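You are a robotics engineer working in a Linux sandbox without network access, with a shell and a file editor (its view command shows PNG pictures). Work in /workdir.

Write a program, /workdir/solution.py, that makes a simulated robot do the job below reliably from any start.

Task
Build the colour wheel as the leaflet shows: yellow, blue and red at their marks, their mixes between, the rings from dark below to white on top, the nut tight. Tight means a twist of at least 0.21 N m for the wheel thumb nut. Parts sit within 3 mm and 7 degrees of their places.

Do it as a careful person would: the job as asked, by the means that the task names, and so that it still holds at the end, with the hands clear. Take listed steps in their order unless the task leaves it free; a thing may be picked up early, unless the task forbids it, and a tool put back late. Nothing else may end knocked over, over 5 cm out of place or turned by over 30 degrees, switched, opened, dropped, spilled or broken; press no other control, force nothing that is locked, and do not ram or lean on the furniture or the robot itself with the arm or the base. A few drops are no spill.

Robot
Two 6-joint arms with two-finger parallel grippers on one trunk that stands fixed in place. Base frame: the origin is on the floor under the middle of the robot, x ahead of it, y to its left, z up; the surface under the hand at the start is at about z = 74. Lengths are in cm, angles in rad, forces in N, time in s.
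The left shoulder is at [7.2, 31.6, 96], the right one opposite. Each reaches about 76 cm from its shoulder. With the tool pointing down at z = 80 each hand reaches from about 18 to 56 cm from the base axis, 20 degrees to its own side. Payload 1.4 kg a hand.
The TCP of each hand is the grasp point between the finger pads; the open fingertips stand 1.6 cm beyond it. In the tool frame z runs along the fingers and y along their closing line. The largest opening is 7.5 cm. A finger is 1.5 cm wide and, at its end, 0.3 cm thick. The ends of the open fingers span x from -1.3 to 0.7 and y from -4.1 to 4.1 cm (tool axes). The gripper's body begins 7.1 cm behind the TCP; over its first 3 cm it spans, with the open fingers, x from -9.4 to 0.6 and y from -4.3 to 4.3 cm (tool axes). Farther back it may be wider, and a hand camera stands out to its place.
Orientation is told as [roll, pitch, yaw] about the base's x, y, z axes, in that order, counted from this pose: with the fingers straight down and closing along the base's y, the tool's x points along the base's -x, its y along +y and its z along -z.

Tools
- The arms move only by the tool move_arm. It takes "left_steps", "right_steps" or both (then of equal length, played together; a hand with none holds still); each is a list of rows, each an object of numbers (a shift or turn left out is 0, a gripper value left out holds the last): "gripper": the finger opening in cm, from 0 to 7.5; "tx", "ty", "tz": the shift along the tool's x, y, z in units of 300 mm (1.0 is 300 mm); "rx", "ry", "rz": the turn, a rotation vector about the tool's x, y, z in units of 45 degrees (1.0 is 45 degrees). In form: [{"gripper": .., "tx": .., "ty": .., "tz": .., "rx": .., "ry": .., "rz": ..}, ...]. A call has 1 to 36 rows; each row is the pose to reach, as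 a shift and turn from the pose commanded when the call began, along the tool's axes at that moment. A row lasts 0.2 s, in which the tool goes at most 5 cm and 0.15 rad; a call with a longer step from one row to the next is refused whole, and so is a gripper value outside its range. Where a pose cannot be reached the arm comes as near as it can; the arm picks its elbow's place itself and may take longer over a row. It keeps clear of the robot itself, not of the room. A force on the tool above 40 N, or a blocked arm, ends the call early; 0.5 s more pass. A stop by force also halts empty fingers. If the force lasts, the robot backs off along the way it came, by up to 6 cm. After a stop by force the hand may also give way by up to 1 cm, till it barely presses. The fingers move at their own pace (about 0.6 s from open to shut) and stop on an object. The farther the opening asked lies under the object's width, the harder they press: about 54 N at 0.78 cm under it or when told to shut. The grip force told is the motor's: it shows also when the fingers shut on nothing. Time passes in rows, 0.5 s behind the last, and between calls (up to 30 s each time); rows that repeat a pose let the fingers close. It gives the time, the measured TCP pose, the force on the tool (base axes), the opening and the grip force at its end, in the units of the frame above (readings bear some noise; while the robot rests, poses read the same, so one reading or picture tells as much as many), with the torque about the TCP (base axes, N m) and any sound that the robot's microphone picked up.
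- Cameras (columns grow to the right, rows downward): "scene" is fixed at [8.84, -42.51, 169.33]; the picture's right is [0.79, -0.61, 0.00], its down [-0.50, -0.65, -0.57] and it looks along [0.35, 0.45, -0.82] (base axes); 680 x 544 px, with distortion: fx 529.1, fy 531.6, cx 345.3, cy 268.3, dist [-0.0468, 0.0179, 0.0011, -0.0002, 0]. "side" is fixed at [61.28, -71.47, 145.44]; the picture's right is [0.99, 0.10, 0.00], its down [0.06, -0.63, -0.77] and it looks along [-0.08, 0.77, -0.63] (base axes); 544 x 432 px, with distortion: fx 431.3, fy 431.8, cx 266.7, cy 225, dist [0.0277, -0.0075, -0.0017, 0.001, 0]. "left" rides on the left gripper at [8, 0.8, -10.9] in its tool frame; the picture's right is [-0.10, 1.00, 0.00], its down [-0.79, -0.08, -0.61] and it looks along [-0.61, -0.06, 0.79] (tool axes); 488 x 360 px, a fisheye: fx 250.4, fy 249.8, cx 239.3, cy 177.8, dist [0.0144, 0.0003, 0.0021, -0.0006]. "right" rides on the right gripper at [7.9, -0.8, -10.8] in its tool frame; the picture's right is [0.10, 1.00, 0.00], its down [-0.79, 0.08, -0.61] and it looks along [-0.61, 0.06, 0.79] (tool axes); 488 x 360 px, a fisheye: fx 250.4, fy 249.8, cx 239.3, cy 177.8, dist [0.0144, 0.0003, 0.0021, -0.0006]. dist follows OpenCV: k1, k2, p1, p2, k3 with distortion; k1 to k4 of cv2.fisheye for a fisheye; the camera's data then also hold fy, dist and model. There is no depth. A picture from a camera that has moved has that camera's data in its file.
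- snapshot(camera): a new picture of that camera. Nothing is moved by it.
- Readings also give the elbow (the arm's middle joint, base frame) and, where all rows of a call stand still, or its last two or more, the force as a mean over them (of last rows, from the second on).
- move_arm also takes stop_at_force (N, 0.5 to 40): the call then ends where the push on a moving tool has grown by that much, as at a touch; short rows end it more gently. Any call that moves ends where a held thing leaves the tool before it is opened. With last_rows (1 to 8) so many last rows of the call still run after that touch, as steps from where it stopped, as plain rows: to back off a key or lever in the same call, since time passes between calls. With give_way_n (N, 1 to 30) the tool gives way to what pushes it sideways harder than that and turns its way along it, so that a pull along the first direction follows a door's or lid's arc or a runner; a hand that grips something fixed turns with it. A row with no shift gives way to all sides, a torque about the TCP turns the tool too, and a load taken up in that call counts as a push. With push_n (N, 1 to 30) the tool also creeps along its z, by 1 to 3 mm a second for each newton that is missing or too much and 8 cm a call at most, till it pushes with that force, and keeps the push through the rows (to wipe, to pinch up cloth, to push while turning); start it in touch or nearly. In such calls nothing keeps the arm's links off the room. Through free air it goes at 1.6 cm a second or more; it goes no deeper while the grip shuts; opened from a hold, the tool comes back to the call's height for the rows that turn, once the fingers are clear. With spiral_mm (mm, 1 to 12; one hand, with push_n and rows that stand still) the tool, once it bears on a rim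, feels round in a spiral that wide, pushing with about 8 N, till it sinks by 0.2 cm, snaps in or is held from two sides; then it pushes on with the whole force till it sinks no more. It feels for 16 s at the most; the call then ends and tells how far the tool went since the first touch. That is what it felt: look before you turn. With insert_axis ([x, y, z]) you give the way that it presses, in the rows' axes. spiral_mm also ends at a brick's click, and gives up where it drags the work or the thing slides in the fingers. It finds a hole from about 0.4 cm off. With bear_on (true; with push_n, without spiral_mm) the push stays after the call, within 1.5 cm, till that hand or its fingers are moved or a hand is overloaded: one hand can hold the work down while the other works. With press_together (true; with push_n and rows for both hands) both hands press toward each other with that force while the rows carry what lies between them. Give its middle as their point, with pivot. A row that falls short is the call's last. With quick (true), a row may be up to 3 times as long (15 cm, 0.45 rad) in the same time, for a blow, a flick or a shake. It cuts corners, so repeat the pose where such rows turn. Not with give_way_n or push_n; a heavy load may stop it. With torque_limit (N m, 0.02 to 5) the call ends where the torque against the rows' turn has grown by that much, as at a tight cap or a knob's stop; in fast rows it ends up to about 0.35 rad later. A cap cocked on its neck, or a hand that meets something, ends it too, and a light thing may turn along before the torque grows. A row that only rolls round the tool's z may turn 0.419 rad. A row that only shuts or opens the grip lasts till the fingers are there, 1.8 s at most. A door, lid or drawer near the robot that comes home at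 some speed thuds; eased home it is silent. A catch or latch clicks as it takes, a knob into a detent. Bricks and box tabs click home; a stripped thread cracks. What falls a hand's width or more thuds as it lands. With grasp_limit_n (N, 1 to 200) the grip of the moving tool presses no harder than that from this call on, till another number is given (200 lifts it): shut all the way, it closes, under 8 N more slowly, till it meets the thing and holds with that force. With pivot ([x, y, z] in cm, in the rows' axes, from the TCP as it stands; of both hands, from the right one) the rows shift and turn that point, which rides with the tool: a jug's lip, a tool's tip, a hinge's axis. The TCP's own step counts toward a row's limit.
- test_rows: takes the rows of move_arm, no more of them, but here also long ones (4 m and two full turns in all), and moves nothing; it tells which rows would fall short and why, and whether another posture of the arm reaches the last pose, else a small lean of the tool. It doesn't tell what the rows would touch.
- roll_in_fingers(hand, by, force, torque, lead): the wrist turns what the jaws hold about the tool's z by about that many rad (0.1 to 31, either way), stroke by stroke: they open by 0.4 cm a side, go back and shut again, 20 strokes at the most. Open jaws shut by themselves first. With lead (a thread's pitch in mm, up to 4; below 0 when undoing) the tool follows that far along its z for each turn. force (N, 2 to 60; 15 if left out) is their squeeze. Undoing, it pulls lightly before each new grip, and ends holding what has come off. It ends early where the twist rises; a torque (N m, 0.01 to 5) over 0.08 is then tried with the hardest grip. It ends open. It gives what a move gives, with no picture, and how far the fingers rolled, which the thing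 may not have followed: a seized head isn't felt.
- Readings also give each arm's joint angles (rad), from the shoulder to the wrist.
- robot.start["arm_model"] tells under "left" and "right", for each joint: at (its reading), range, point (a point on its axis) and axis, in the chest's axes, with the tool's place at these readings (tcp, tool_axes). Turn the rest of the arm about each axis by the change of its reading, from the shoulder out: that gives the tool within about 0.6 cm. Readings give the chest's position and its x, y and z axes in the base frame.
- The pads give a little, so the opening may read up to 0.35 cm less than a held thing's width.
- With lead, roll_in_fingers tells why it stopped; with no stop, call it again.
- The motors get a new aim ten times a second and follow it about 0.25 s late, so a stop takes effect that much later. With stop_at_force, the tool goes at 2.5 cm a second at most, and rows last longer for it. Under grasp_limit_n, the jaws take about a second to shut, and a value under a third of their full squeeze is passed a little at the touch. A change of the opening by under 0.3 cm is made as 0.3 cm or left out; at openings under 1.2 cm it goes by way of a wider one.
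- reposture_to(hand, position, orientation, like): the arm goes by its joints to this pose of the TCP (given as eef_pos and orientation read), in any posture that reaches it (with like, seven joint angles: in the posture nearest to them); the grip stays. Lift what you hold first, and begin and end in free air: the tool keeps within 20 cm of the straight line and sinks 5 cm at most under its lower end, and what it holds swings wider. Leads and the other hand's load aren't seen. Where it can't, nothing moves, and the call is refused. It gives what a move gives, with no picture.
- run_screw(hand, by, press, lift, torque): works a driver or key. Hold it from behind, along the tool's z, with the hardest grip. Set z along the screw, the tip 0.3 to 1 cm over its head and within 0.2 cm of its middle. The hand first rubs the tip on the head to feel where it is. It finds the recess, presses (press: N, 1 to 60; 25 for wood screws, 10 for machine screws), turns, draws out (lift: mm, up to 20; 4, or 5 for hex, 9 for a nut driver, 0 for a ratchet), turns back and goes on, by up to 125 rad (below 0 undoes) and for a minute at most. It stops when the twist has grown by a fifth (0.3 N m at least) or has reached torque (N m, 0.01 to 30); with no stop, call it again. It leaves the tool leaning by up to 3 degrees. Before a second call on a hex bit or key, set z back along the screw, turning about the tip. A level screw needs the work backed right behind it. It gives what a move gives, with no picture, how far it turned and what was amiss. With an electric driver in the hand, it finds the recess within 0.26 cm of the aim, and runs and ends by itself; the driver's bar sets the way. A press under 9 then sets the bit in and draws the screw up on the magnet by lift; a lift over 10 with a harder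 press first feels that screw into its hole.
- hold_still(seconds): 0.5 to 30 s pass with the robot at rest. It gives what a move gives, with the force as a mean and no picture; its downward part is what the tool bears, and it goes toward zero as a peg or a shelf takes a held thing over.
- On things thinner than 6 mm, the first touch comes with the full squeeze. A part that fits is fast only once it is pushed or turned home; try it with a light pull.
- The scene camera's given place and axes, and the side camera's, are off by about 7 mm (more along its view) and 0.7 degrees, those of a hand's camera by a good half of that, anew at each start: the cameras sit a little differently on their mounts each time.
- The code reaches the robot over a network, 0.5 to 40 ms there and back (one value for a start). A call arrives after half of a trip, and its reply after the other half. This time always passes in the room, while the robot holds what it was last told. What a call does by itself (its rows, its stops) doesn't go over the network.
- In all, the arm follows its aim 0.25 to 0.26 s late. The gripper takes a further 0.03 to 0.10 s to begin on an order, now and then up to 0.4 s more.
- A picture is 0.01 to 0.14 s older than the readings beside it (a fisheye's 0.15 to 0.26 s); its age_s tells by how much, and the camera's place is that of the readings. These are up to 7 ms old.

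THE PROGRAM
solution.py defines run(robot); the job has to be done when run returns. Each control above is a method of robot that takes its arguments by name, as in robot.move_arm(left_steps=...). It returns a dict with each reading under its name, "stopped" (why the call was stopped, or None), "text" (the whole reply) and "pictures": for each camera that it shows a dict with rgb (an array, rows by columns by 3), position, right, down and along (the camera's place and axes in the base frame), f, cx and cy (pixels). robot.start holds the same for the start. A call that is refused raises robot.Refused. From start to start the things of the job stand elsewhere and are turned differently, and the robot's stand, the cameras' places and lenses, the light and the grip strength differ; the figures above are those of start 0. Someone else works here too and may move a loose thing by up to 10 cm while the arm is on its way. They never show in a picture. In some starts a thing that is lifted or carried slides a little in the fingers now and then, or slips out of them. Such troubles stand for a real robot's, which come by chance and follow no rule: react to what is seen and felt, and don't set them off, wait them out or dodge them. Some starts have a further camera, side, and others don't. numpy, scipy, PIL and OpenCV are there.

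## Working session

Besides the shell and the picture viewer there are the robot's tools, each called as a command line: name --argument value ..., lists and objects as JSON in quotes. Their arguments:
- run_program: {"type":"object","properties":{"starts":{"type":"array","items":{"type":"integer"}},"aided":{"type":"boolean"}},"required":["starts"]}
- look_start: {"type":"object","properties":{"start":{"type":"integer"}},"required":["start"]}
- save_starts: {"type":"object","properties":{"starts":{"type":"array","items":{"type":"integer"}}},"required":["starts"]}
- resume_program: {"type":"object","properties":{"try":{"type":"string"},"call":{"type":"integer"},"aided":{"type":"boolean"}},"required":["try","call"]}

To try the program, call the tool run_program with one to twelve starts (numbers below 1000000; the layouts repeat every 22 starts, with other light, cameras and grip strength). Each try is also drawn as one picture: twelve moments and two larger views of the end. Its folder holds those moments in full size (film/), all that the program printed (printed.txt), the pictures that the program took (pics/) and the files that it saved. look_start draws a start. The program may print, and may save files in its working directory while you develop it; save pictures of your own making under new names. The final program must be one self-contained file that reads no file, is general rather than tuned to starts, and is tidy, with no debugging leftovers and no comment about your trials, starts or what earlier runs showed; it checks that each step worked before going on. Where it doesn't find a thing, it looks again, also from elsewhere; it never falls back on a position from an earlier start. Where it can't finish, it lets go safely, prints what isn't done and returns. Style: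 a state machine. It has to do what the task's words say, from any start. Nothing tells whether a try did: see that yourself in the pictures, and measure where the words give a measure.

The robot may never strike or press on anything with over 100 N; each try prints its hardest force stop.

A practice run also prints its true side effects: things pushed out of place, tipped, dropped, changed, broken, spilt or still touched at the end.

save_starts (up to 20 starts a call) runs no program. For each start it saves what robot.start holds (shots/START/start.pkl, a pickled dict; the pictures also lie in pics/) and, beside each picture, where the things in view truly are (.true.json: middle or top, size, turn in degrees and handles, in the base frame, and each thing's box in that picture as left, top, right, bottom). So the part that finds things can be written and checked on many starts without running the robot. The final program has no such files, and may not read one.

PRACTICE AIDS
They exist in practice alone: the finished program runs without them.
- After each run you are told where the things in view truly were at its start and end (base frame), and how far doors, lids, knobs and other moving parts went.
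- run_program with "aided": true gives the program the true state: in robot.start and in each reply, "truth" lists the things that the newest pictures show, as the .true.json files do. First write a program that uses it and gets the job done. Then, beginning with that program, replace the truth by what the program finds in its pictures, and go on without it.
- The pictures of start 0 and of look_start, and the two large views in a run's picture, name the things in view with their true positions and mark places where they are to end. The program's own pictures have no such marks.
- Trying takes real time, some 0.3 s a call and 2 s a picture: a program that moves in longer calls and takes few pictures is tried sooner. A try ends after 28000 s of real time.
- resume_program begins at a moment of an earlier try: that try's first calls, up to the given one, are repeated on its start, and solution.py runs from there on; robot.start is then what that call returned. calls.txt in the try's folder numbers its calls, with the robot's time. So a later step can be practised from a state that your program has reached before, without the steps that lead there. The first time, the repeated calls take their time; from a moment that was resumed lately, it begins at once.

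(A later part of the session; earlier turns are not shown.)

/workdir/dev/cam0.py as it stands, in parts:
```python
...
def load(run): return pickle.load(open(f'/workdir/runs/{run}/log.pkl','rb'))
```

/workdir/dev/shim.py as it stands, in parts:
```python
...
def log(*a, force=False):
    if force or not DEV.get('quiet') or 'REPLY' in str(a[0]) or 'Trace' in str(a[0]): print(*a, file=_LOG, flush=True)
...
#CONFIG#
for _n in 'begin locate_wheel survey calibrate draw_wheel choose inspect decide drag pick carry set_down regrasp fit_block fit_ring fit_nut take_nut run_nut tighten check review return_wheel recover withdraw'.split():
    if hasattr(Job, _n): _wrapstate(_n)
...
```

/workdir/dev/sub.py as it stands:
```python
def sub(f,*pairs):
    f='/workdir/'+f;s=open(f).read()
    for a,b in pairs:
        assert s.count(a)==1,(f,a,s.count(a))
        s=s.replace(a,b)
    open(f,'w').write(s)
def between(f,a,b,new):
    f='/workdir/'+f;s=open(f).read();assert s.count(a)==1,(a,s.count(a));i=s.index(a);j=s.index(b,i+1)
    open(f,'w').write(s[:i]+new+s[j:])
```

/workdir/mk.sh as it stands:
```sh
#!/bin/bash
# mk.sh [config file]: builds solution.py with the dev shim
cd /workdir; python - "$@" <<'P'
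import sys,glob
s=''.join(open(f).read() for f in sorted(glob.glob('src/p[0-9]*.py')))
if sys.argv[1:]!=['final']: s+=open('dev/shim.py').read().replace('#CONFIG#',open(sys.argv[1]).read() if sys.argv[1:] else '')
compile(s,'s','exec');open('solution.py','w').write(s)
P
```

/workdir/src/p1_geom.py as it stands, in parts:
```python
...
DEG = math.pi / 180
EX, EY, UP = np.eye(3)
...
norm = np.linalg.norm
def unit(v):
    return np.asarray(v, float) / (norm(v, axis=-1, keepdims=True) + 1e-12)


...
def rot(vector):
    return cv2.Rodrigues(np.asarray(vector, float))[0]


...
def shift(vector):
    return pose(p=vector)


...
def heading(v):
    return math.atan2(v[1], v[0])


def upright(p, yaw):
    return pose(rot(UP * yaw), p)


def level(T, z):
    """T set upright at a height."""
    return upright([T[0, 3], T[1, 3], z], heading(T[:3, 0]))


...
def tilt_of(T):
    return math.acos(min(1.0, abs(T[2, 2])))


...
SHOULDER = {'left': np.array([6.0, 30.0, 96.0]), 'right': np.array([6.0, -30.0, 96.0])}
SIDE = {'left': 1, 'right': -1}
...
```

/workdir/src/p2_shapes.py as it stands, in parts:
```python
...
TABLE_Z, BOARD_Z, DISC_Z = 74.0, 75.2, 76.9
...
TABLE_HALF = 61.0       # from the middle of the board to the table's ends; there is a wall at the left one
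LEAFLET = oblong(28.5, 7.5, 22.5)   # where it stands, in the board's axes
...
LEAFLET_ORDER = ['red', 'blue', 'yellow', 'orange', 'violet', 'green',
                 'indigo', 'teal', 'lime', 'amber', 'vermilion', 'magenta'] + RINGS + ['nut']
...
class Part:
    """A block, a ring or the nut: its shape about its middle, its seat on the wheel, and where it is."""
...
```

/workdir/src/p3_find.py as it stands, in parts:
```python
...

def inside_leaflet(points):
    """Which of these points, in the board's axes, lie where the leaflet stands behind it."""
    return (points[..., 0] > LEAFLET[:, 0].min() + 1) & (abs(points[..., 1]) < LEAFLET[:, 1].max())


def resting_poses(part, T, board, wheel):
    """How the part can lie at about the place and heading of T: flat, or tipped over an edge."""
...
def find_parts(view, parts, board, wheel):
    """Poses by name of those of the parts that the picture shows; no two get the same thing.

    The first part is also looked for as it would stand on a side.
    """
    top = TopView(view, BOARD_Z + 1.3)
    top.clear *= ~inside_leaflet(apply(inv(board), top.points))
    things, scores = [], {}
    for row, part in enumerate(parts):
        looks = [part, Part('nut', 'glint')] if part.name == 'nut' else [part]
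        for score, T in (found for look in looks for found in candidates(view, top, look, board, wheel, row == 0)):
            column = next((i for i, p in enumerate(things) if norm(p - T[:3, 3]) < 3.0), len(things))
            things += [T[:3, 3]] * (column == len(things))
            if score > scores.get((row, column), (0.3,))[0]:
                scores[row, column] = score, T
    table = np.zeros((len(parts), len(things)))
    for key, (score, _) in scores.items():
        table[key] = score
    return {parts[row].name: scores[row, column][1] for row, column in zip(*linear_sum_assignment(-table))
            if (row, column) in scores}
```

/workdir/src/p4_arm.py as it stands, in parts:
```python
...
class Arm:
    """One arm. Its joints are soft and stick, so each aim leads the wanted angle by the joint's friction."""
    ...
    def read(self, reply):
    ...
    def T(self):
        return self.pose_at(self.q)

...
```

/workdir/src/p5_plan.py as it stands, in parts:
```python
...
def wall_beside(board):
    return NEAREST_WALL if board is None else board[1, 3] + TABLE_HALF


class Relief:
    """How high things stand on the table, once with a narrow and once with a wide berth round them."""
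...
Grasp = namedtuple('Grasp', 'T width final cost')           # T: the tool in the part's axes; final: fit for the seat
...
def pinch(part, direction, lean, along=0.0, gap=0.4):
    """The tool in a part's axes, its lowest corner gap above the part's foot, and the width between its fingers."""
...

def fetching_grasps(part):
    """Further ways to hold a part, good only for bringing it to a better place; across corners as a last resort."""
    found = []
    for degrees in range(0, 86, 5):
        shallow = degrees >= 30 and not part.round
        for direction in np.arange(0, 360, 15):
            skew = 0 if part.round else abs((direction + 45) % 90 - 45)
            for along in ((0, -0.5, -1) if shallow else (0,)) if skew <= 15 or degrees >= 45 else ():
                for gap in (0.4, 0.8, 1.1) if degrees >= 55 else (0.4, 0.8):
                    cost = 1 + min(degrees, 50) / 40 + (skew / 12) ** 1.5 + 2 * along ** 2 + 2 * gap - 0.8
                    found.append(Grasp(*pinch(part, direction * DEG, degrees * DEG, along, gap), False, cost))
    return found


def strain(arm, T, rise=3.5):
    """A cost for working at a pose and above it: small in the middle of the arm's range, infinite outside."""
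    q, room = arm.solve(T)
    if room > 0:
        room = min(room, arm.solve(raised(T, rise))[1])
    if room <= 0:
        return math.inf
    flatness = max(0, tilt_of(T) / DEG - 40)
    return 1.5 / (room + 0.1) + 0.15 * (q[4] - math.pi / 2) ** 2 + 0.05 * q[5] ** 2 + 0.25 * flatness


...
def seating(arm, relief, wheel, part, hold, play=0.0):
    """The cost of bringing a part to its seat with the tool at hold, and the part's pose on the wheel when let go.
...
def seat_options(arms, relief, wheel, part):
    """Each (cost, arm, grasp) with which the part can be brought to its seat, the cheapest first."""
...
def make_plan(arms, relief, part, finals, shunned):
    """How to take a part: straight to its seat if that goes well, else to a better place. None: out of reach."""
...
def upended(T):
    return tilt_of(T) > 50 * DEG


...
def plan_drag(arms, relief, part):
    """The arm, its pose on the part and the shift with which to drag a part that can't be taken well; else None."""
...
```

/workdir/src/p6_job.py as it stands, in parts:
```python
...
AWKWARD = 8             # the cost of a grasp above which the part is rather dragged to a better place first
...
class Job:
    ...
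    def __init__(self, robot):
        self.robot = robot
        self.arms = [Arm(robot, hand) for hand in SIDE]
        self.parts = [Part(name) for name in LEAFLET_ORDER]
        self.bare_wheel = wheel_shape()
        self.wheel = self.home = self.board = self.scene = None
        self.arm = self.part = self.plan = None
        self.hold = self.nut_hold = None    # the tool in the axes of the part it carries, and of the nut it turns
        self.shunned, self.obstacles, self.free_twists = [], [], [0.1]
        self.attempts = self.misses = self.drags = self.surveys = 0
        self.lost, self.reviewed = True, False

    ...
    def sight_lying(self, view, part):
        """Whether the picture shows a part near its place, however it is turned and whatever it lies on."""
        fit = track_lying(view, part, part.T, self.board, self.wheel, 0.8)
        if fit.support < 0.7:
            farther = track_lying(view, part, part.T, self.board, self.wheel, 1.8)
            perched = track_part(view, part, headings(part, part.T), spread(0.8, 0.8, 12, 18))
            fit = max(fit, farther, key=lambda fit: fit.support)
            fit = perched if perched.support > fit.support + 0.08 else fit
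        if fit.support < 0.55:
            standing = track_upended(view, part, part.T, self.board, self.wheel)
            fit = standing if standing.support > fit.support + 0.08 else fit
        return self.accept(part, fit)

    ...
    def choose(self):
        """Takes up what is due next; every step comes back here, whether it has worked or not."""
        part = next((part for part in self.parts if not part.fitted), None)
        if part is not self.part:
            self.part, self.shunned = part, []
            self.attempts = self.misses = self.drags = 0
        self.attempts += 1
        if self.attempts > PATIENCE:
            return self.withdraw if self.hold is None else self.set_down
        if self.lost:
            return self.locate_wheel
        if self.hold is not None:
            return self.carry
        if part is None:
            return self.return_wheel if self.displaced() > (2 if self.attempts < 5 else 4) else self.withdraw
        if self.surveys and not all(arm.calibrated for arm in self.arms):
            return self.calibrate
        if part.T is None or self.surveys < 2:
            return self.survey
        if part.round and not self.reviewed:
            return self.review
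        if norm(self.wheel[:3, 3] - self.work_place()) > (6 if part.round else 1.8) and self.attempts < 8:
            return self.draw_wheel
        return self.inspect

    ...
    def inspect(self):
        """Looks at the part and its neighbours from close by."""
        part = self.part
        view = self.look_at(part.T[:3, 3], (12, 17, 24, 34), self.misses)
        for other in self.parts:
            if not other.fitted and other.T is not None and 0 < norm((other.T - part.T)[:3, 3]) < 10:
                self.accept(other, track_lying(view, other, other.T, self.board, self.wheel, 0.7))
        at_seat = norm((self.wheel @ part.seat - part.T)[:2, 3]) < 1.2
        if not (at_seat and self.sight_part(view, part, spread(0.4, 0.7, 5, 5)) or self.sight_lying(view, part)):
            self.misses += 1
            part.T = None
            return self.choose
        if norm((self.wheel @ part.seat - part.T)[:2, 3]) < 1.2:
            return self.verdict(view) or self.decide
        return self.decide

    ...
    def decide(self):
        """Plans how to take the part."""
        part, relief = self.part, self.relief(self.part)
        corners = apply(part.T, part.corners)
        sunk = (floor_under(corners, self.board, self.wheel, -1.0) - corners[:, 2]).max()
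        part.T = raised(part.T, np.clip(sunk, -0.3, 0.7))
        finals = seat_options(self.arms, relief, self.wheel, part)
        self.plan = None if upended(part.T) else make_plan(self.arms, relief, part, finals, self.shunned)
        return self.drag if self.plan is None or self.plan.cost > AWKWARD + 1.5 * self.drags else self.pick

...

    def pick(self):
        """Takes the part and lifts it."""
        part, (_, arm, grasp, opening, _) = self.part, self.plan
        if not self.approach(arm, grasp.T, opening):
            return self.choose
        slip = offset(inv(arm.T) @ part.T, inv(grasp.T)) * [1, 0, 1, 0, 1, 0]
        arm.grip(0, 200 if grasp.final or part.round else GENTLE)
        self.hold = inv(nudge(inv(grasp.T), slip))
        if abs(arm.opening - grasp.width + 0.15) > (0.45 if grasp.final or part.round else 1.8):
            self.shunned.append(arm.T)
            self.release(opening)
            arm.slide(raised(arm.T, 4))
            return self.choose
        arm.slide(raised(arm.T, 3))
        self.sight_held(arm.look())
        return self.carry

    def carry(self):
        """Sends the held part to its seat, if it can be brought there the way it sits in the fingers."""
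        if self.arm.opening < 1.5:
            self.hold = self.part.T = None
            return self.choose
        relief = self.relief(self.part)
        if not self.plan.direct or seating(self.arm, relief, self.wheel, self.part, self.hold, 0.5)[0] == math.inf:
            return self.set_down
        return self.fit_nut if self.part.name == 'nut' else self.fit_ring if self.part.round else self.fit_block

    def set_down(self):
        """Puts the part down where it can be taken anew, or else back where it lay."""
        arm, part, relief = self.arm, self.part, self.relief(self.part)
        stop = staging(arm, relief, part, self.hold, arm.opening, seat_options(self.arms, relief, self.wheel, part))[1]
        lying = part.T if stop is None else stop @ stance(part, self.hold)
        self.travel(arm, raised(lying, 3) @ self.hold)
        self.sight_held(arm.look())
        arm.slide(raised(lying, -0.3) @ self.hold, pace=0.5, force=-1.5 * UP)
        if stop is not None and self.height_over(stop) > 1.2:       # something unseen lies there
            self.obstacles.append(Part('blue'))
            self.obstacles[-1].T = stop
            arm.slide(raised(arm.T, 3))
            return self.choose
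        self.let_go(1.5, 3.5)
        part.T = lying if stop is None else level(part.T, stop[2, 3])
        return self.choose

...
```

View /workdir/v/a.png

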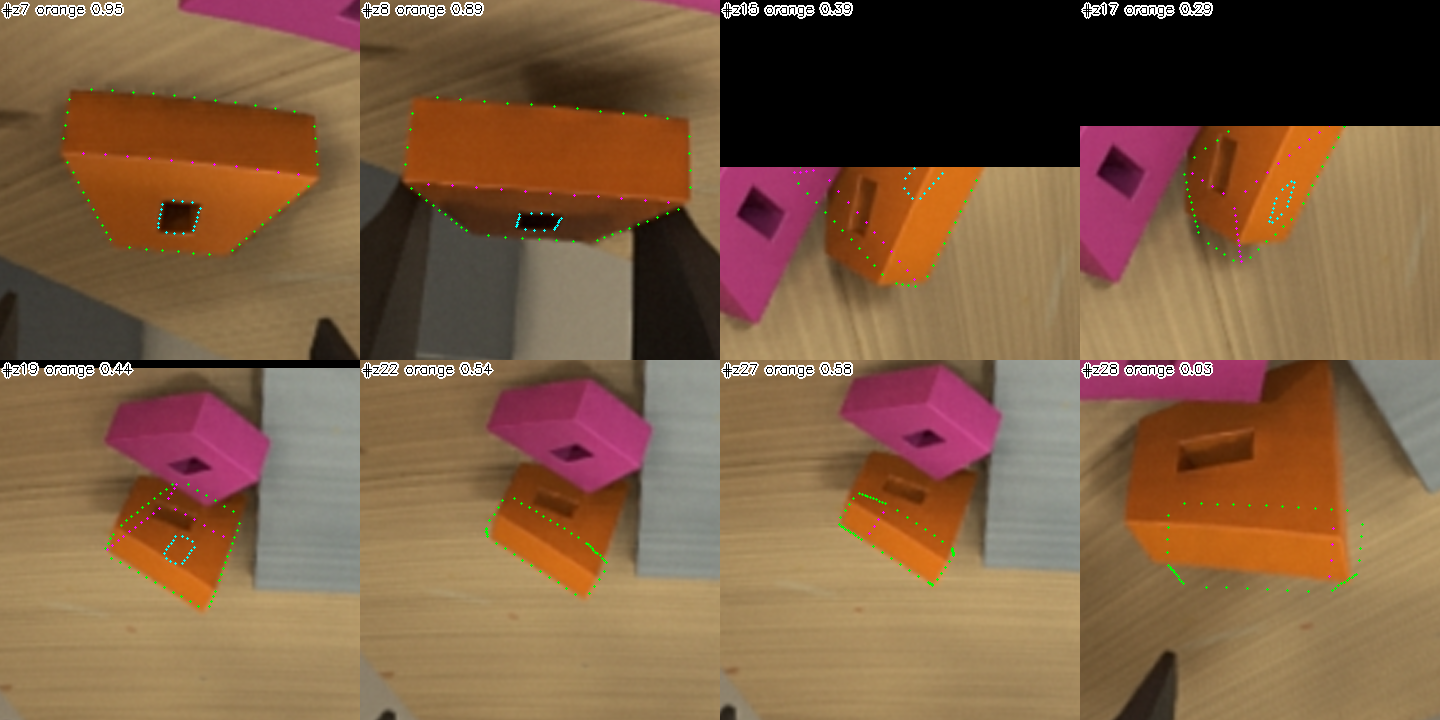

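```bash
cd /workdir; cat > /tmp/e.py <<'E'
exec(open('/workdir/dev/sub.py').read())
between('src/p5_plan.py','def fetching_grasps(','def strain(','''def fetching_grasps(part):
    """Further ways to hold a part, good only for bringing it to a better place.

    A block is safe between its inner and outer face, or between a slanted side and the corner across from it.
    It may creep out of any other hold, so those are a last resort.
    """
    ways = []
    for direction, along in product(range(0, 360, 15), (0,) if part.round else (0, -0.5, -1)):
        skew = 0 if part.round else abs((direction + 45) % 90 - 45)
        unsafe = not part.round and abs(direction % 180 - 90) > 15
        ways.append((direction, along, (skew / 12) ** 1.5 + 2 * along ** 2 + 7 * unsafe))
    if not part.round:
        corner = (part.corners[1] @ rot(UP * 15 * DEG))[0]
        ways += [(direction, side * corner + along, 0.5 + 6 * along ** 2)
                 for direction, side in ((15, 1), (345, 1), (165, -1), (195, -1)) for along in (0, -0.4)]
    return [Grasp(*pinch(part, direction * DEG, degrees * DEG, along, gap), False,
                  cost + min(degrees, 50) / 40 + 2 * gap + 0.2)
            for degrees in range(0, 86, 5) for direction, along, cost in ways for gap in (0.4, 0.75)
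            if degrees >= 30 or cost < 1.5]


''')
sub('src/p3_find.py',
('''def inside_leaflet(points):
    """Which of these points, in the board's axes, lie where the leaflet stands behind it."""
    return (points[..., 0] > LEAFLET[:, 0].min() + 1) & (abs(points[..., 1]) < LEAFLET[:, 1].max())
''','''def open_table(points):
    """Which of these points, in the board's axes, lie over the table and not where the leaflet stands."""
    x, y = points[..., 0], abs(points[..., 1])
    return (y < TABLE_HALF) & ((x < LEAFLET[:, 0].min() + 1) | (y > LEAFLET[:, 1].max()))
'''),
("top.clear *= ~inside_leaflet(","top.clear *= open_table("))
sub('src/p6_job.py',
("        if fit.support < 0.55:\n            standing","        if fit.support < 0.62:\n            standing"),
("        self.arm = self.part = self.plan = None\n","        self.arm = self.part = self.plan = self.blocker = None\n"),
("self.drags = self.surveys = 0\n","self.drags = self.surveys = self.clearings = 0\n"),
('''        part = next((part for part in self.parts if not part.fitted), None)
        if part is not self.part:''','''        if self.attempts > 4 and self.part is self.blocker and self.hold is None:
            self.blocker = None
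        part = self.blocker or next((part for part in self.parts if not part.fitted), None)
        if part is not self.part:'''),
('''        self.plan = None if upended(part.T) else make_plan(self.arms, relief, part, finals, self.shunned)
''','''        self.plan = None if upended(part.T) else make_plan(self.arms, relief, part, finals, self.shunned)
'''),
('''            self.misses += 1
            return self.choose if self.plan is None else self.pick
''','''            self.misses += 1
            return self.make_room if self.plan is None else self.pick
'''),
('''    def pick(self):''','''    def make_room(self):
        """For a part that can be neither taken nor dragged: has its nearest neighbour set aside first."""
        near = [(norm((other.T - self.part.T)[:3, 3]), index) for index, other in enumerate(self.parts)
                if other is not self.part and not other.fitted and other.T is not None]
        if near and min(near)[0] < 10 and self.misses > 1 and self.clearings < 6:
            self.blocker, self.clearings = self.parts[min(near)[1]], self.clearings + 1
        return self.choose

    def pick(self):'''),
('''        if not self.plan.direct or seating(self.arm, relief, self.wheel, self.part, self.hold, 0.5)[0] == math.inf:
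''','''        if (self.blocker or not self.plan.direct
                or seating(self.arm, relief, self.wheel, self.part, self.hold, 0.5)[0] == math.inf):
'''),
('''        part.T = lying if stop is None else level(part.T, stop[2, 3])
''','''        part.T, self.blocker = lying if stop is None else level(part.T, stop[2, 3]), None
'''))
sub('dev/shim.py',("decide drag pick","decide drag make_room pick"))
E
python /tmp/e.py; cat > dev/t15.py <<'E'
exec(open('/workdir/dev/base.py').read())
L=pickle.load(open('/workdir/dev/lay.pkl','rb'))
class R: start=pickle.load(open('/workdir/shots/0/start.pkl','rb'))
arms=[Arm(R,h) for h in SIDE]
for n in range(int(sys.argv[1]),20,2):
    W,B,D=L[n];B=upright([W[0,3]+1.5,W[1,3],BOARD_Z],0);P=[Part(k) for k in LEAFLET_ORDER];W=W.copy();W[0,3]=45;out=[];t=time.time()
    for a in arms: a.wall=wall_beside(B)
    for p in P:
        p.T=D[p.name]
        if p.name=='nut': p.T[2,3]=75.9
    for p in P:
        rel=Relief(B,W,[o for o in P if o is not p]);fin=seat_options(arms,rel,W,p);s=''
        for k in range(6):
            pl=make_plan(arms,rel,p,fin,[]);d=min(norm((p.T[:3,3]-s)[:2]) for s in SHOULDER.values())
            if pl and pl.cost<=AWKWARD+1.5*k: break
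            r=plan_drag(arms,rel,p)
            if not r: break
            s+=f'D{pl.cost if pl else -1:.0f}/{norm(r[2]):.0f}';p.T=shift(r[2]-.8*unit(r[2]))@p.T;p.T=resting_poses(p,p.T,B,W)[0]
        if pl is None: out.append(f'[{p.name}!{s}{d:.0f},t{tilt_of(p.T)/DEG:.0f},{len(fin)}]')
        elif s or tilt_of(p.T@pl.grasp.T)>42*DEG or pl.cost>8 or (not pl.grasp.final and not p.round):
            G=p.T@pl.grasp.T;out.append(f"{p.name[:3]}:{s}{pl.arm.hand[0]}L{tilt_of(G)/DEG:.0f}a{heading(np.cross(pl.grasp.T[:3,1],UP))/DEG:.0f}c{pl.cost:.0f}{'UNSAFE' if pl.grasp.cost>7.5 else ''}")
        elif not pl.direct: out.append('>')
        p.fitted=True
    print(n,f'y{W[1,3]:.0f} {time.time()-t:.0f}s',*out,flush=True)
E
(python dev/t15.py 0 > /tmp/a0 &  python dev/t15.py 1 > /tmp/a1; wait); cat /tmp/a0 /tmp/a1 | sort -n
```

```text
0 y16 6s > ora:rL40a-165c7 > ver:D12/12lL35a-165c6 mag:D14/10rL40a15c6 >
1 y1 5s > ora:rL30a15c6 > gre:rL48a90c4 > ver:lL40a-15c6 mag:D12/7rL40a15c6
2 y-2 6s ora:D14/8rL40a-90c7 vio:lL40a165c7 > > > ver:lL32a165c6 mag:D11/6rL40a90c6
3 y6 6s > ora:rL40a90c7 vio:D14/9lL35a-90c6 > ver:D20/8lL40a15c6 >
4 y6 4s > > > vio:lL35a-15c6 > ver:lL40a-165c6
5 y6 6s > > > vio:D12/8lL35a90c2 > > ver:lL40a165c7 mag:rL40a-165c7
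6 y6 7s yel:lL5a165c6 ora:D16/11rL40a165c7 vio:D11/10lL35a90c2 > > ver:D12/8lL40a15c6 mag:rL29a15c6
7 y1 6s > ora:D12/10rL35a-90c6 vio:D11/10lL35a90c2 > ver:D9/3lL40a90c6 mag:rL35a15c6
8 y6 4s ora:rL40a165c7 vio:D14/8lL35a-90c6 mag:D8/5rL35a90c5
9 y11 6s ora:rL35a165c7 > > > ver:D11/7lL40a15c6 mag:D11/6rL40a15c6 >
10 y1 7s > > ora:D12/5rL40a-15c7 vio:lL40a15c8 > > ver:D21/7lL40a90c6 >
11 y6 6s blu:D8/3lL5a90c3 > > vio:D11/7lL40a-15c6 ver:lL33a-165c6 mag:D9/6rL35a90c5
12 y16 7s blu:lL35a15c6 ora:rL40a165c7 vio:D11/7lL40a15c6 > tea:rL0a-165c4 ver:D15/12lL35a90c5 mag:rL40a165c7 >
13 y16 5s ora:rL35a15c6 vio:D11/6lL40a-15c6 ver:D13/14lL35a-90c2 > >
14 y-4 5s > ora:D11/10rL40a15c7 vio:lL40a165c7 > > >
15 y-4 5s > ora:D10/7rL40a-15c7 > ver:D10/10lL35a-15c15UNSAFE
16 y-4 5s > ora:D8/11rL30a-165c8 vio:D9/5lL35a-90c6 > > ver:lL45a-90c6 mag:rL35a-165c6
17 y11 6s > > vio:D12/13lL35a-90c6 ver:D11/8lL40a-15c6 mag:D11/7rL40a15c6 >
18 y6 4s > ora:rL40a-15c7 vio:D10/8lL35a-165c6 > >
19 y-4 4s > ora:D11/7rL40a90c6 vio:lL40a-165c6 > >
```

```bash
cd /workdir; cat > /tmp/e.py <<'E'
exec(open('/workdir/dev/sub.py').read())
sub('src/p6_job.py',("        if part.round and not self.reviewed:","        if part.round and not self.reviewed and not self.blocker:"))
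E
python /tmp/e.py; ./mk.sh; cp -r src src_030
```

```text
(no output)
```

run_program --starts '[7,8,9,10,15,16]'

```text
start 7: the program ran to its end; ended at 1824 s after 768 calls; force stops 0; side effects: none; picture: runs/030_start7/film.png
truly, at the start (base frame, cm): wheel base middle [54.0, 1.0, 80.8], turned -90.0 degrees; yellow colour block middle [53.5, 29.6, 76.1], turned -130.0 degrees; lime colour block middle [45.6, -39.9, 76.1], turned 133.0 degrees; green colour block middle [35.8, 42.7, 74.9], turned 42.0 degrees; teal colour block middle [35.2, -20.3, 74.9], turned -112.0 degrees; blue colour block middle [53.6, 39.3, 76.1], turned -62.0 degrees; indigo colour block middle [43.9, -28.0, 76.1], turned -105.0 degrees; violet colour block middle [72.0, 38.3, 76.0], turned -146.0 degrees; magenta colour block middle [62.2, -40.9, 76.1], turned -99.0 degrees; red colour block middle [50.6, -18.5, 76.1], turned 105.0 degrees; vermilion colour block middle [67.9, 22.4, 76.1], turned -143.0 degrees; orange colour block middle [71.1, -40.9, 76.1], turned 26.0 degrees; amber colour block middle [43.9, 44.9, 75.9], turned 42.0 degrees; black tone ring middle [63.9, -19.0, 76.0], turned -89.0 degrees; umber tone ring middle [53.0, 21.0, 76.0], turned -90.0 degrees; ochre tone ring middle [53.0, -37.0, 76.0], turned -90.0 degrees
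truly, at the end (base frame, cm): wheel base middle [53.8, 0.7, 80.8], turned -110.0 degrees; yellow colour block middle [62.5, 2.3, 77.9], turned -79.0 degrees; lime colour block middle [61.5, -2.1, 77.9], turned -110.0 degrees; green colour block middle [59.3, -5.8, 77.9], turned -141.0 degrees; teal colour block middle [55.3, -7.4, 77.9], turned -170.0 degrees; blue colour block middle [50.8, -7.6, 77.9], turned 160.0 degrees; indigo colour block middle [47.6, -4.6, 77.9], turned 130.0 degrees; violet colour block middle [45.5, -0.8, 77.9], turned 100.0 degrees; magenta colour block middle [46.1, 3.4, 77.9], turned 71.0 degrees; red colour block middle [48.1, 7.4, 77.9], turned 41.0 degrees; vermilion colour block middle [52.3, 8.7, 77.9], turned 10.0 degrees; orange colour block middle [56.6, 8.7, 77.9], turned -19.0 degrees; amber colour block middle [60.0, 6.0, 77.9], turned -49.0 degrees; black tone ring middle [53.8, 0.7, 77.8], turned -55.0 degrees; umber tone ring middle [53.8, 0.7, 79.4], turned -113.0 degrees; ochre tone ring middle [53.8, 0.7, 81.0], turned -44.0 degrees

start 8: the program ran to its end; ended at 2072 s after 832 calls; force stops 0; side effects: none; picture: runs/030_start8/film.png
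truly, at the start (base frame, cm): wheel base middle [54.0, 6.0, 80.8], turned -90.0 degrees; yellow colour block middle [44.3, 49.9, 75.9], turned 146.0 degrees; lime colour block middle [42.7, -25.5, 76.1], turned 118.0 degrees; green colour block middle [36.9, 39.3, 75.4], turned -2.0 degrees; teal colour block middle [53.0, -14.0, 76.1], turned -99.0 degrees; blue colour block middle [35.1, 31.4, 74.9], turned -117.0 degrees; indigo colour block middle [34.8, -25.6, 74.9], turned -156.0 degrees; violet colour block middle [72.6, 26.3, 75.8], turned -33.0 degrees; magenta colour block middle [69.1, -19.6, 76.1], turned 169.0 degrees; red colour block middle [44.6, -13.8, 76.1], turned -74.0 degrees; vermilion colour block middle [57.1, 37.7, 76.1], turned 14.0 degrees; orange colour block middle [70.4, -31.1, 76.1], turned 108.0 degrees; amber colour block middle [53.4, 51.4, 74.9], turned 80.0 degrees; black tone ring middle [62.0, -14.0, 76.0], turned -90.0 degrees; umber tone ring middle [53.0, 26.0, 76.0], turned -90.0 degrees; ochre tone ring middle [53.7, -35.0, 76.0], turned 143.0 degrees
truly, at the end (base frame, cm): wheel base middle [52.6, 6.3, 80.8], turned -71.0 degrees; yellow colour block middle [60.9, 9.3, 77.9], turned -71.0 degrees; lime colour block middle [60.6, 4.8, 77.9], turned -100.0 degrees; green colour block middle [59.0, 0.7, 77.9], turned -130.0 degrees; teal colour block middle [55.2, -1.4, 77.9], turned -161.0 degrees; blue colour block middle [50.9, -2.3, 77.9], turned 169.0 degrees; indigo colour block middle [47.2, 0.1, 77.9], turned 139.0 degrees; violet colour block middle [44.5, 3.5, 77.9], turned 110.0 degrees; magenta colour block middle [44.5, 7.9, 77.9], turned 79.0 degrees; red colour block middle [45.9, 12.1, 77.9], turned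 49.0 degrees; vermilion colour block middle [49.9, 14.0, 77.9], turned 20.0 degrees; orange colour block middle [54.1, 14.7, 77.9], turned -11.0 degrees; amber colour block middle [57.9, 12.5, 77.9], turned -41.0 degrees; black tone ring middle [52.6, 6.4, 77.8], turned -52.0 degrees; umber tone ring middle [52.5, 6.3, 79.4], turned -112.0 degrees; ochre tone ring middle [52.6, 6.3, 81.0], turned -163.0 degrees

start 9: the program ran to its end; ended at 2167 s after 885 calls; force stops 0; side effects: none; picture: runs/030_start9/film.png
truly, at the start (base frame, cm): wheel base middle [54.0, 11.0, 80.8], turned -90.0 degrees; yellow colour block middle [35.2, 30.5, 74.9], turned 74.0 degrees; lime colour block middle [44.8, -32.0, 76.1], turned -16.0 degrees; green colour block middle [36.1, 42.1, 74.9], turned 23.0 degrees; teal colour block middle [33.9, -10.0, 74.9], turned -142.0 degrees; blue colour block middle [51.8, 41.4, 76.1], turned -89.0 degrees; indigo colour block middle [35.7, -18.4, 74.9], turned 117.0 degrees; violet colour block middle [61.7, 40.4, 76.1], turned -25.0 degrees; magenta colour block middle [70.5, -20.2, 76.1], turned -84.0 degrees; red colour block middle [43.9, -10.6, 76.1], turned -166.0 degrees; vermilion colour block middle [71.2, 43.5, 76.1], turned -101.0 degrees; orange colour block middle [68.4, -27.5, 76.1], turned 89.0 degrees; amber colour block middle [40.8, 53.3, 76.1], turned -156.0 degrees; black tone ring middle [62.0, -9.0, 76.0], turned -90.0 degrees; umber tone ring middle [53.0, 31.0, 76.0], turned -90.0 degrees; ochre tone ring middle [51.7, -31.8, 76.0], turned 177.0 degrees
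truly, at the end (base frame, cm): wheel base middle [52.8, 11.3, 80.8], turned -63.0 degrees; yellow colour block middle [61.6, 10.8, 77.9], turned -93.0 degrees; lime colour block middle [59.6, 6.8, 77.9], turned -123.0 degrees; green colour block middle [56.6, 3.7, 77.9], turned -155.0 degrees; teal colour block middle [52.3, 3.1, 77.9], turned 177.0 degrees; blue colour block middle [47.9, 3.9, 77.9], turned 147.0 degrees; indigo colour block middle [45.5, 7.7, 77.9], turned 117.0 degrees; violet colour block middle [44.4, 11.8, 77.9], turned 84.0 degrees; magenta colour block middle [46.0, 15.8, 77.9], turned 57.0 degrees; red colour block middle [48.9, 19.2, 77.9], turned 26.0 degrees; vermilion colour block middle [53.3, 19.4, 77.9], turned -3.0 degrees; orange colour block middle [57.5, 18.4, 77.9], turned -33.0 degrees; amber colour block middle [60.1, 14.9, 77.9], turned -63.0 degrees; black tone ring middle [52.8, 11.3, 77.8], turned -50.0 degrees; umber tone ring middle [52.8, 11.3, 79.4], turned -106.0 degrees; ochre tone ring middle [52.8, 11.3, 81.0], turned -128.0 degrees

start 10: the program ran to its end; ended at 2179 s after 875 calls; force stops 0; side effects: none; picture: runs/030_start10/film.png
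truly, at the start (base frame, cm): wheel base middle [54.0, 1.0, 80.8], turned -90.0 degrees; yellow colour block middle [53.5, 29.6, 76.1], turned -130.0 degrees; lime colour block middle [41.0, -35.2, 76.1], turned 23.0 degrees; green colour block middle [35.3, 26.2, 74.9], turned -10.0 degrees; teal colour block middle [49.9, -18.1, 76.1], turned 179.0 degrees; blue colour block middle [42.2, 45.4, 75.6], turned -104.0 degrees; indigo colour block middle [38.6, -44.3, 75.4], turned -79.0 degrees; violet colour block middle [67.0, 20.5, 76.1], turned -142.0 degrees; magenta colour block middle [64.2, -26.6, 76.1], turned 155.0 degrees; red colour block middle [35.2, -22.1, 74.9], turned -123.0 degrees; vermilion colour block middle [68.9, 46.6, 75.5], turned -128.0 degrees; orange colour block middle [70.1, -36.2, 76.1], turned -61.0 degrees; amber colour block middle [35.3, 36.7, 74.9], turned 87.0 degrees; black tone ring middle [62.0, -19.0, 76.0], turned -90.0 degrees; umber tone ring middle [53.0, 21.0, 76.0], turned -90.0 degrees; ochre tone ring middle [53.6, -41.7, 76.0], turned -66.0 degrees
truly, at the end (base frame, cm): wheel base middle [53.3, 0.7, 80.8], turned -106.0 degrees; yellow colour block middle [61.9, -1.7, 77.9], turned -106.0 degrees; lime colour block middle [59.0, -5.2, 77.9], turned -136.0 degrees; green colour block middle [55.4, -7.5, 77.9], turned -165.0 degrees; teal colour block middle [51.1, -7.2, 77.9], turned 164.0 degrees; blue colour block middle [47.0, -5.5, 77.9], turned 134.0 degrees; indigo colour block middle [45.4, -1.3, 77.9], turned 104.0 degrees; violet colour block middle [45.2, 3.0, 77.9], turned 72.0 degrees; magenta colour block middle [47.6, 6.5, 77.9], turned 45.0 degrees; red colour block middle [51.2, 9.3, 77.9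], turned 14.0 degrees; vermilion colour block middle [55.6, 8.5, 77.9], turned 165.0 degrees; orange colour block middle [59.4, 6.6, 77.9], turned -46.0 degrees; amber colour block middle [61.2, 2.7, 77.9], turned -75.0 degrees; black tone ring middle [53.4, 0.7, 77.8], turned -65.0 degrees; umber tone ring middle [53.3, 0.7, 79.4], turned -129.0 degrees; ochre tone ring middle [53.3, 0.7, 81.0], turned -15.0 degrees

start 15: the program ran to its end; ended at 2288 s after 934 calls; force stops 0; side effects: none; picture: runs/030_start15/film.png
truly, at the start (base frame, cm): wheel base middle [54.0, -4.0, 80.8], turned -90.0 degrees; yellow colour block middle [53.5, 24.6, 76.1], turned -130.0 degrees; lime colour block middle [45.6, -44.6, 76.1], turned 78.0 degrees; green colour block middle [35.8, 24.3, 74.9], turned -167.0 degrees; teal colour block middle [52.9, -24.0, 76.1], turned -99.0 degrees; blue colour block middle [45.1, 18.2, 76.1], turned 80.0 degrees; indigo colour block middle [35.4, -31.0, 74.9], turned 12.0 degrees; violet colour block middle [62.4, 23.5, 76.1], turned 135.0 degrees; magenta colour block middle [66.6, -38.9, 76.1], turned 16.0 degrees; red colour block middle [34.3, -22.9, 74.9], turned 129.0 degrees; vermilion colour block middle [70.7, 35.5, 76.1], turned -90.0 degrees; orange colour block middle [68.7, -24.5, 76.1], turned -75.0 degrees; amber colour block middle [40.7, 39.5, 76.0], turned -24.0 degrees; black tone ring middle [62.0, -24.0, 76.0], turned -90.0 degrees; umber tone ring middle [53.0, 16.0, 76.0], turned -90.0 degrees; ochre tone ring middle [52.4, -42.7, 76.0], turned -7.0 degrees
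truly, at the end (base frame, cm): wheel base middle [54.0, -4.2, 80.8], turned -112.0 degrees; yellow colour block middle [62.8, -3.0, 77.9], turned -81.0 degrees; lime colour block middle [61.6, -7.3, 77.9], turned -113.0 degrees; green colour block middle [59.2, -10.9, 77.9], turned -142.0 degrees; teal colour block middle [55.1, -12.3, 77.9], turned -172.0 degrees; blue colour block middle [50.7, -12.4, 77.9], turned 156.0 degrees; indigo colour block middle [47.6, -9.2, 77.9], turned 128.0 degrees; violet colour block middle [45.6, -5.4, 77.9], turned 98.0 degrees; magenta colour block middle [46.4, -1.2, 77.9], turned 68.0 degrees; red colour block middle [48.6, 2.7, 77.9], turned 38.0 degrees; vermilion colour block middle [52.9, 3.9, 77.9], turned 9.0 degrees; orange colour block middle [57.2, 3.7, 77.9], turned -22.0 degrees; amber colour block middle [60.4, 0.8, 77.9], turned -53.0 degrees; black tone ring middle [54.0, -4.3, 77.8], turned -75.0 degrees; umber tone ring middle [54.1, -4.3, 79.4], turned -122.0 degrees; ochre tone ring middle [54.0, -4.3, 81.0], turned 22.0 degrees

start 16: the program ran to its end; ended at 1943 s after 787 calls; force stops 0; side effects: none; picture: runs/030_start16/film.png
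truly, at the start (base frame, cm): wheel base middle [54.0, -4.0, 80.8], turned -90.0 degrees; yellow colour block middle [53.5, 24.6, 76.1], turned -130.0 degrees; lime colour block middle [54.5, -48.6, 75.6], turned 175.0 degrees; green colour block middle [34.5, 18.6, 74.9], turned 105.0 degrees; teal colour block middle [53.5, -22.2, 76.1], turned -82.0 degrees; blue colour block middle [51.2, 35.2, 76.1], turned -64.0 degrees; indigo colour block middle [45.8, -52.0, 74.9], turned 51.0 degrees; violet colour block middle [68.3, 14.8, 76.1], turned -35.0 degrees; magenta colour block middle [64.1, -34.7, 76.1], turned 81.0 degrees; red colour block middle [44.3, -27.7, 76.1], turned 117.0 degrees; vermilion colour block middle [71.1, 31.4, 76.1], turned 12.0 degrees; orange colour block middle [69.4, -22.3, 76.1], turned 96.0 degrees; amber colour block middle [36.1, 39.0, 74.9], turned -118.0 degrees; black tone ring middle [60.2, -21.8, 76.0], turned 174.0 degrees; umber tone ring middle [53.0, 16.0, 76.0], turned -90.0 degrees; ochre tone ring middle [53.0, -42.0, 76.0], turned -90.0 degrees
truly, at the end (base frame, cm): wheel base middle [53.3, -4.5, 80.8], turned -116.0 degrees; yellow colour block middle [62.2, -3.8, 77.9], turned -85.0 degrees; lime colour block middle [60.7, -8.0, 77.9], turned -116.0 degrees; green colour block middle [58.1, -11.5, 77.9], turned -146.0 degrees; teal colour block middle [53.9, -12.6, 77.9], turned -175.0 degrees; blue colour block middle [49.5, -12.4, 77.9], turned 154.0 degrees; indigo colour block middle [46.6, -9.1, 77.9], turned 124.0 degrees; violet colour block middle [44.9, -5.1, 77.9], turned 94.0 degrees; magenta colour block middle [46.0, -0.9, 77.9], turned 64.0 degrees; red colour block middle [48.3, 2.9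, 77.9], turned 35.0 degrees; vermilion colour block middle [52.7, 3.7, 77.9], turned 6.0 degrees; orange colour block middle [57.0, 3.2, 77.9], turned -25.0 degrees; amber colour block middle [60.0, 0.1, 77.9], turned -55.0 degrees; black tone ring middle [53.3, -4.5, 77.8], turned -152.0 degrees; umber tone ring middle [53.3, -4.4, 79.4], turned -126.0 degrees; ochre tone ring middle [53.4, -4.4, 81.0], turned -43.0 degrees
```

```bash
cd /workdir; cat > dev/t57.py <<'E'
# summary of runs: python dev/t57.py 'GLOB'
import sys,glob,re,collections
for f in sorted(glob.glob(f'/workdir/runs/{sys.argv[1]}/log.txt')):
    L=open(f).read().split('\n');S=[l.split() for l in L if l.startswith('S ')]
    c=collections.Counter(s[1] for s in S);a=collections.OrderedDict()
    for s in S: a[s[2]]=max(a.get(s[2],0),int(s[5][1:]))
    print(f.split('/')[-2],{k:c[k] for k in ('locate_wheel','survey','calibrate','draw_wheel','drag','make_room','pick','set_down','regrasp','recover','take_nut','return_wheel')})
    print('    attempts>3:',{k:v for k,v in a.items() if v>3})
    last=''
    for l in L:
        if l.startswith('S '): last=' '.join(l.split()[1:4])
        if 'REPLY' in l or 'REFUSED' in l or 'Trace' in l: print('    ',last,'|',l.strip()[:150])
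E
python dev/t57.py '030*'; grep -h "DRAG" runs/030*/log.txt | cut -c1-150
```

```text
030_start10 {'locate_wheel': 1, 'survey': 3, 'calibrate': 2, 'draw_wheel': 1, 'drag': 2, 'make_room': 0, 'pick': 30, 'set_down': 6, 'regrasp': 0, 'recover': 2, 'take_nut': 1, 'return_wheel': 1}
    attempts>3: {'red': 4, 'blue': 4, 'yellow': 8}
     fit_block blue c111 | REPLY move_arm stopped in row 8 (left hand): the held thing left the tool; the commanded pose is now the measured one []
030_start15 {'locate_wheel': 1, 'survey': 5, 'calibrate': 2, 'draw_wheel': 1, 'drag': 1, 'make_room': 0, 'pick': 26, 'set_down': 6, 'regrasp': 1, 'recover': 7, 'take_nut': 7, 'return_wheel': 1}
    attempts>3: {'vermilion': 5, 'sand': 7, 'nut': 6}
     fit_ring sand c515 | REPLY move_arm stopped in row 11 (left hand): the held thing left the tool; the commanded pose is now the measured one []
030_start16 {'locate_wheel': 1, 'survey': 2, 'calibrate': 2, 'draw_wheel': 1, 'drag': 1, 'make_room': 0, 'pick': 25, 'set_down': 7, 'regrasp': 0, 'recover': 1, 'take_nut': 1, 'return_wheel': 1}
    attempts>3: {}
030_start7 {'locate_wheel': 1, 'survey': 2, 'calibrate': 2, 'draw_wheel': 1, 'drag': 3, 'make_room': 0, 'pick': 22, 'set_down': 4, 'regrasp': 0, 'recover': 1, 'take_nut': 1, 'return_wheel': 1}
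    attempts>3: {}
030_start8 {'locate_wheel': 1, 'survey': 3, 'calibrate': 2, 'draw_wheel': 1, 'drag': 1, 'make_room': 0, 'pick': 27, 'set_down': 6, 'regrasp': 0, 'recover': 3, 'take_nut': 1, 'return_wheel': 1}
    attempts>3: {'red': 6, 'green': 7}
     fit_block red c79 | REPLY move_arm stopped in row 9 (right hand): the held thing left the tool; the commanded pose is now the measured one []
     pick green c279 | REPLY move_arm None ["right hand out of reach, approached as far as the arm can: row 36 (row 36: the arm would meet the robot's body; short by 0.4 cm 
030_start9 {'locate_wheel': 1, 'survey': 2, 'calibrate': 2, 'draw_wheel': 1, 'drag': 2, 'make_room': 0, 'pick': 27, 'set_down': 9, 'regrasp': 1, 'recover': 1, 'take_nut': 1, 'return_wheel': 1}
    attempts>3: {'magenta': 5}
   DRAG [69.39 47.66 75.41] tilt15 plan 10.3 ('left', 'lean46', 'roll-2', 'room2.3', array([-6.28,  1.68,  0.  ]))
   DRAG [67.04 49.17 75.98] tilt89 plan None ('left', 'lean40', 'roll35', 'room1.3', array([-4.26,  2.98, -0.  ]))
   DRAG [71.22 35.47 76.1 ] tilt0 plan 9.1 ('left', 'lean40', 'roll37', 'room2.3', array([-6.72,  6.72,  0.  ]))
   DRAG [69.31 15.75 76.1 ] tilt0 plan 9.5 ('left', 'lean40', 'roll37', 'room1.2', array([-5.31,  1.42,  0.  ]))
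   DRAG [ 70.59 -39.48  76.1 ] tilt0 plan 9.5 ('right', 'lean46', 'roll-0', 'room2.7', array([-4.75,  8.23,  0.  ]))
   DRAG [72.16 40.07 75.92] tilt17 plan 12.2 ('left', 'lean46', 'roll35', 'room1.3', array([-7.42, -7.42,  0.  ]))
   DRAG [67.81 24.09 76.1 ] tilt0 plan 9.1 ('left', 'lean40', 'roll-3', 'room2.5', array([-3.5,  0. ,  0. ]))
   DRAG [72.51 26.26 75.76] tilt14 plan 12.4 ('left', 'lean46', 'roll39', 'room1.5', array([-7.24,  1.94,  0.  ]))
   DRAG [71.28 44.55 76.1 ] tilt0 plan 10.8 ('left', 'lean46', 'roll38', 'room1.8', array([-6.76, -1.81,  0.  ]))
   DRAG [ 70.92 -19.56  76.1 ] tilt0 plan 10.7 ('right', 'lean46', 'roll1', 'room2.1', array([-6.5,  0. ,  0. ]))
```

```bash
cd /workdir; awk '/^S inspect vermilion/{f=1} /^S inspect magenta/{f=0} f' runs/030_start10/log.txt | grep -v "^S choose" | cut -c1-150 | head -120
```

```text
S inspect vermilion c415 t1126 a1 
  c417 l n42 at [64.76 49.49 86.9 ] miss [-0.22  0.02 -0.91 -0.22  0.96 -0.08] op7.51 tw-0.02
   #148 vermilion 0.96/65 [-0.26  0.07 -0.19 -0.23 -0.24 -3.34] tilt15
S decide vermilion c418 t1136 a1 
S drag vermilion c418 t1136 a1 
   DRAG [69.39 47.66 75.41] tilt15 plan 10.3 ('left', 'lean46', 'roll-2', 'room2.3', array([-6.28,  1.68,  0.  ]))
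  c419 l n21 at [69.31 47.63 82.8 ] miss [ 0.13 -0.03  0.36  0.16 -0.52  0.3 ] op0.00 tw0.04
   #149 vermilion 0.95/67 [ 0.1   0.09  0.1  -1.05  0.54  0.28] 
  c421 l n11 at [69.3  47.94 78.94] miss [-0.01  0.14  0.21 -0.16 -0.03  0.23] op0.00 tw0.02
  c422 l n5 at [69.28 47.69 77.67] miss [-0.03 -0.11 -0.17 -0.09 -0.16 -0.37] F [-0. -0. -2.] op0.00 tw0.02
  c423 l n19 at [62.33 49.29 75.81] miss [-0.7  -0.19 -2.02 -0.28  1.69  0.18] F [-0.97  0.26 -3.  ] op0.00 tw0.00
  c424 l n9 at [62.21 49.26 80.05] miss [-0.11 -0.03 -0.76 -0.16  0.47 -0.  ] op0.00 tw0.00
S inspect vermilion c424 t1158 a2 
  c425 l n21 at [64.77 49.47 87.02] miss [-0.04 -0.15 -0.76 -0.51  0.76  0.14] op7.48 tw0.03
   #150 vermilion 0.27/18 [  -1.09    1.48   -0.58   -9.19  -23.3  -172.25] tilt0
   #151 vermilion 0.26/18 [  -1.02    1.57   -0.59   -9.12  -23.29 -172.13] tilt0
   #152 vermilion 0.24/17 [  -1.39    1.03    0.02  -24.19  -42.57 -166.65] 
   #153 vermilion 1.00/44 [ -2.45   1.41   0.52 -42.91 -75.36  16.79] tilt89
S decide vermilion c426 t1164 a2 
S drag vermilion c426 t1164 a2 
   DRAG [67.04 49.17 75.98] tilt89 plan None ('left', 'lean40', 'roll35', 'room1.3', array([-4.26,  2.98, -0.  ]))
  c427 l n30 at [68.99 46.96 82.47] miss [ 0.11  0.02  0.42  0.12 -0.14  0.26] op0.00 tw0.01
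   #154 vermilion 0.97/60 [-0.08  0.09  0.02  0.13 -0.1   0.78] 
  c429 l n11 at [68.93 47.03 78.76] miss [ 0.11 -0.03  0.5   0.15 -0.24 -0.13] op0.00 tw0.02
  c430 l n11 at [68.62 47.11 77.72] miss [-0.09  0.03 -0.04  0.06  0.22  0.15] op0.00 tw0.05
  c431 l n15 at [64.46 49.9  77.05] miss [ 0.09 -0.2  -0.67 -0.13  0.38 -0.4 ] op0.00 tw0.05
  c432 l n9 at [64.21 49.78 80.97] miss [-0.24 -0.12 -1.07 -0.18  0.67 -0.06] op0.00 tw0.02
S inspect vermilion c432 t1191 a3 
  c433 l n16 at [60.07 45.83 85.64] miss [-0.04 -0.16 -0.74  0.    0.84 -0.08] op7.51 tw0.05
   #155 vermilion 0.97/68 [  -1.13    1.33   -1.05 -100.14   74.86  123.54] tilt0
S decide vermilion c434 t1196 a3 
S pick vermilion c434 t1196 a3 left cost2.3 lean40 finalTrue op5.7 directTrue at[63.69 52.08 74.9 ] tilt0
  c435 l n27 at [63.77 51.83 80.42] miss [ 0.41  0.14  0.42  0.32 -1.    0.21] op5.71 tw0.00
   #156 vermilion 0.95/66 [-0.27  0.    0.    1.11 -0.26 -0.04] 
  c437 l n11 at [63.11 51.69 76.47] miss [ 0.01 -0.    0.27  0.33  0.17 -0.09] op5.71 tw0.04
  c438 l n3 at [63.1  51.73 76.26] miss [ 0.01  0.04  0.33  0.15  0.02 -0.19] op5.71 tw0.00
  c439 grip (0, 200) op3.80 56.8
  c440 l n6 at [62.73 51.63 78.13] miss [-0.42 -0.12 -1.15 -0.38  1.29 -0.  ] op3.80 tw0.00
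   #157 vermilion 0.93/42 [-0.19  0.01  0.01 -0.04 -0.24  0.18] 
S carry vermilion c441 t1213 a3 
S fit_block vermilion c441 t1213 a3 
  c442 l n23 at [46.5   9.37 83.31] miss [-0.28 -0.16 -0.44  0.36  0.56 -0.44] op3.80 tw0.05
  c443 l n11 at [46.52  9.46 81.07] miss [-0.26 -0.08 -0.17  0.41  0.34 -0.17] op3.80 tw-0.05
   #158 vermilion 0.84/41 [ 0.   -0.04 -0.02 -0.01  0.38  0.15] 
   #159 wheel 0.60/268 [-0.16 -0.02  0.03  0.14  0.03 -0.39] 
   MISS [-0.11  0.17  1.99  0.75 -0.28  0.12]
  c445 l n11 at [46.78  9.64 79.89] miss [-0.19  0.03 -0.2   0.14  0.63 -0.16] op3.80 tw-0.09
   OVER [ 0.11 -0.04  0.82  0.21  0.33  0.01]
  c446 l n5 at [46.8   9.6  79.06] miss [ 0.02 -0.04  0.18  0.36 -0.44  0.28] F [-0. -0. -2.] op3.80 tw0.03
  c447 l n1 at [46.88  9.58 79.17] miss [ 0.08 -0.02  0.12 -0.12 -0.24  0.2 ] op3.80 tw-0.02
  c448 grip (4.5,) op4.49 0.0
  c449 l n7 at [46.67  9.62 82.27] miss [-0.06 -0.05 -0.12 -0.02  0.18 -0.09] op4.49 tw-0.06
S check vermilion c449 t1236 a3 
   #160 vermilion 0.59/47 [-0.1  -0.05 -0.07 -0.63 -1.33 -0.1 ] 
   #161 wheel 0.58/301 [ 0.04 -0.03  0.07  0.11 -0.08  0.09] 
```

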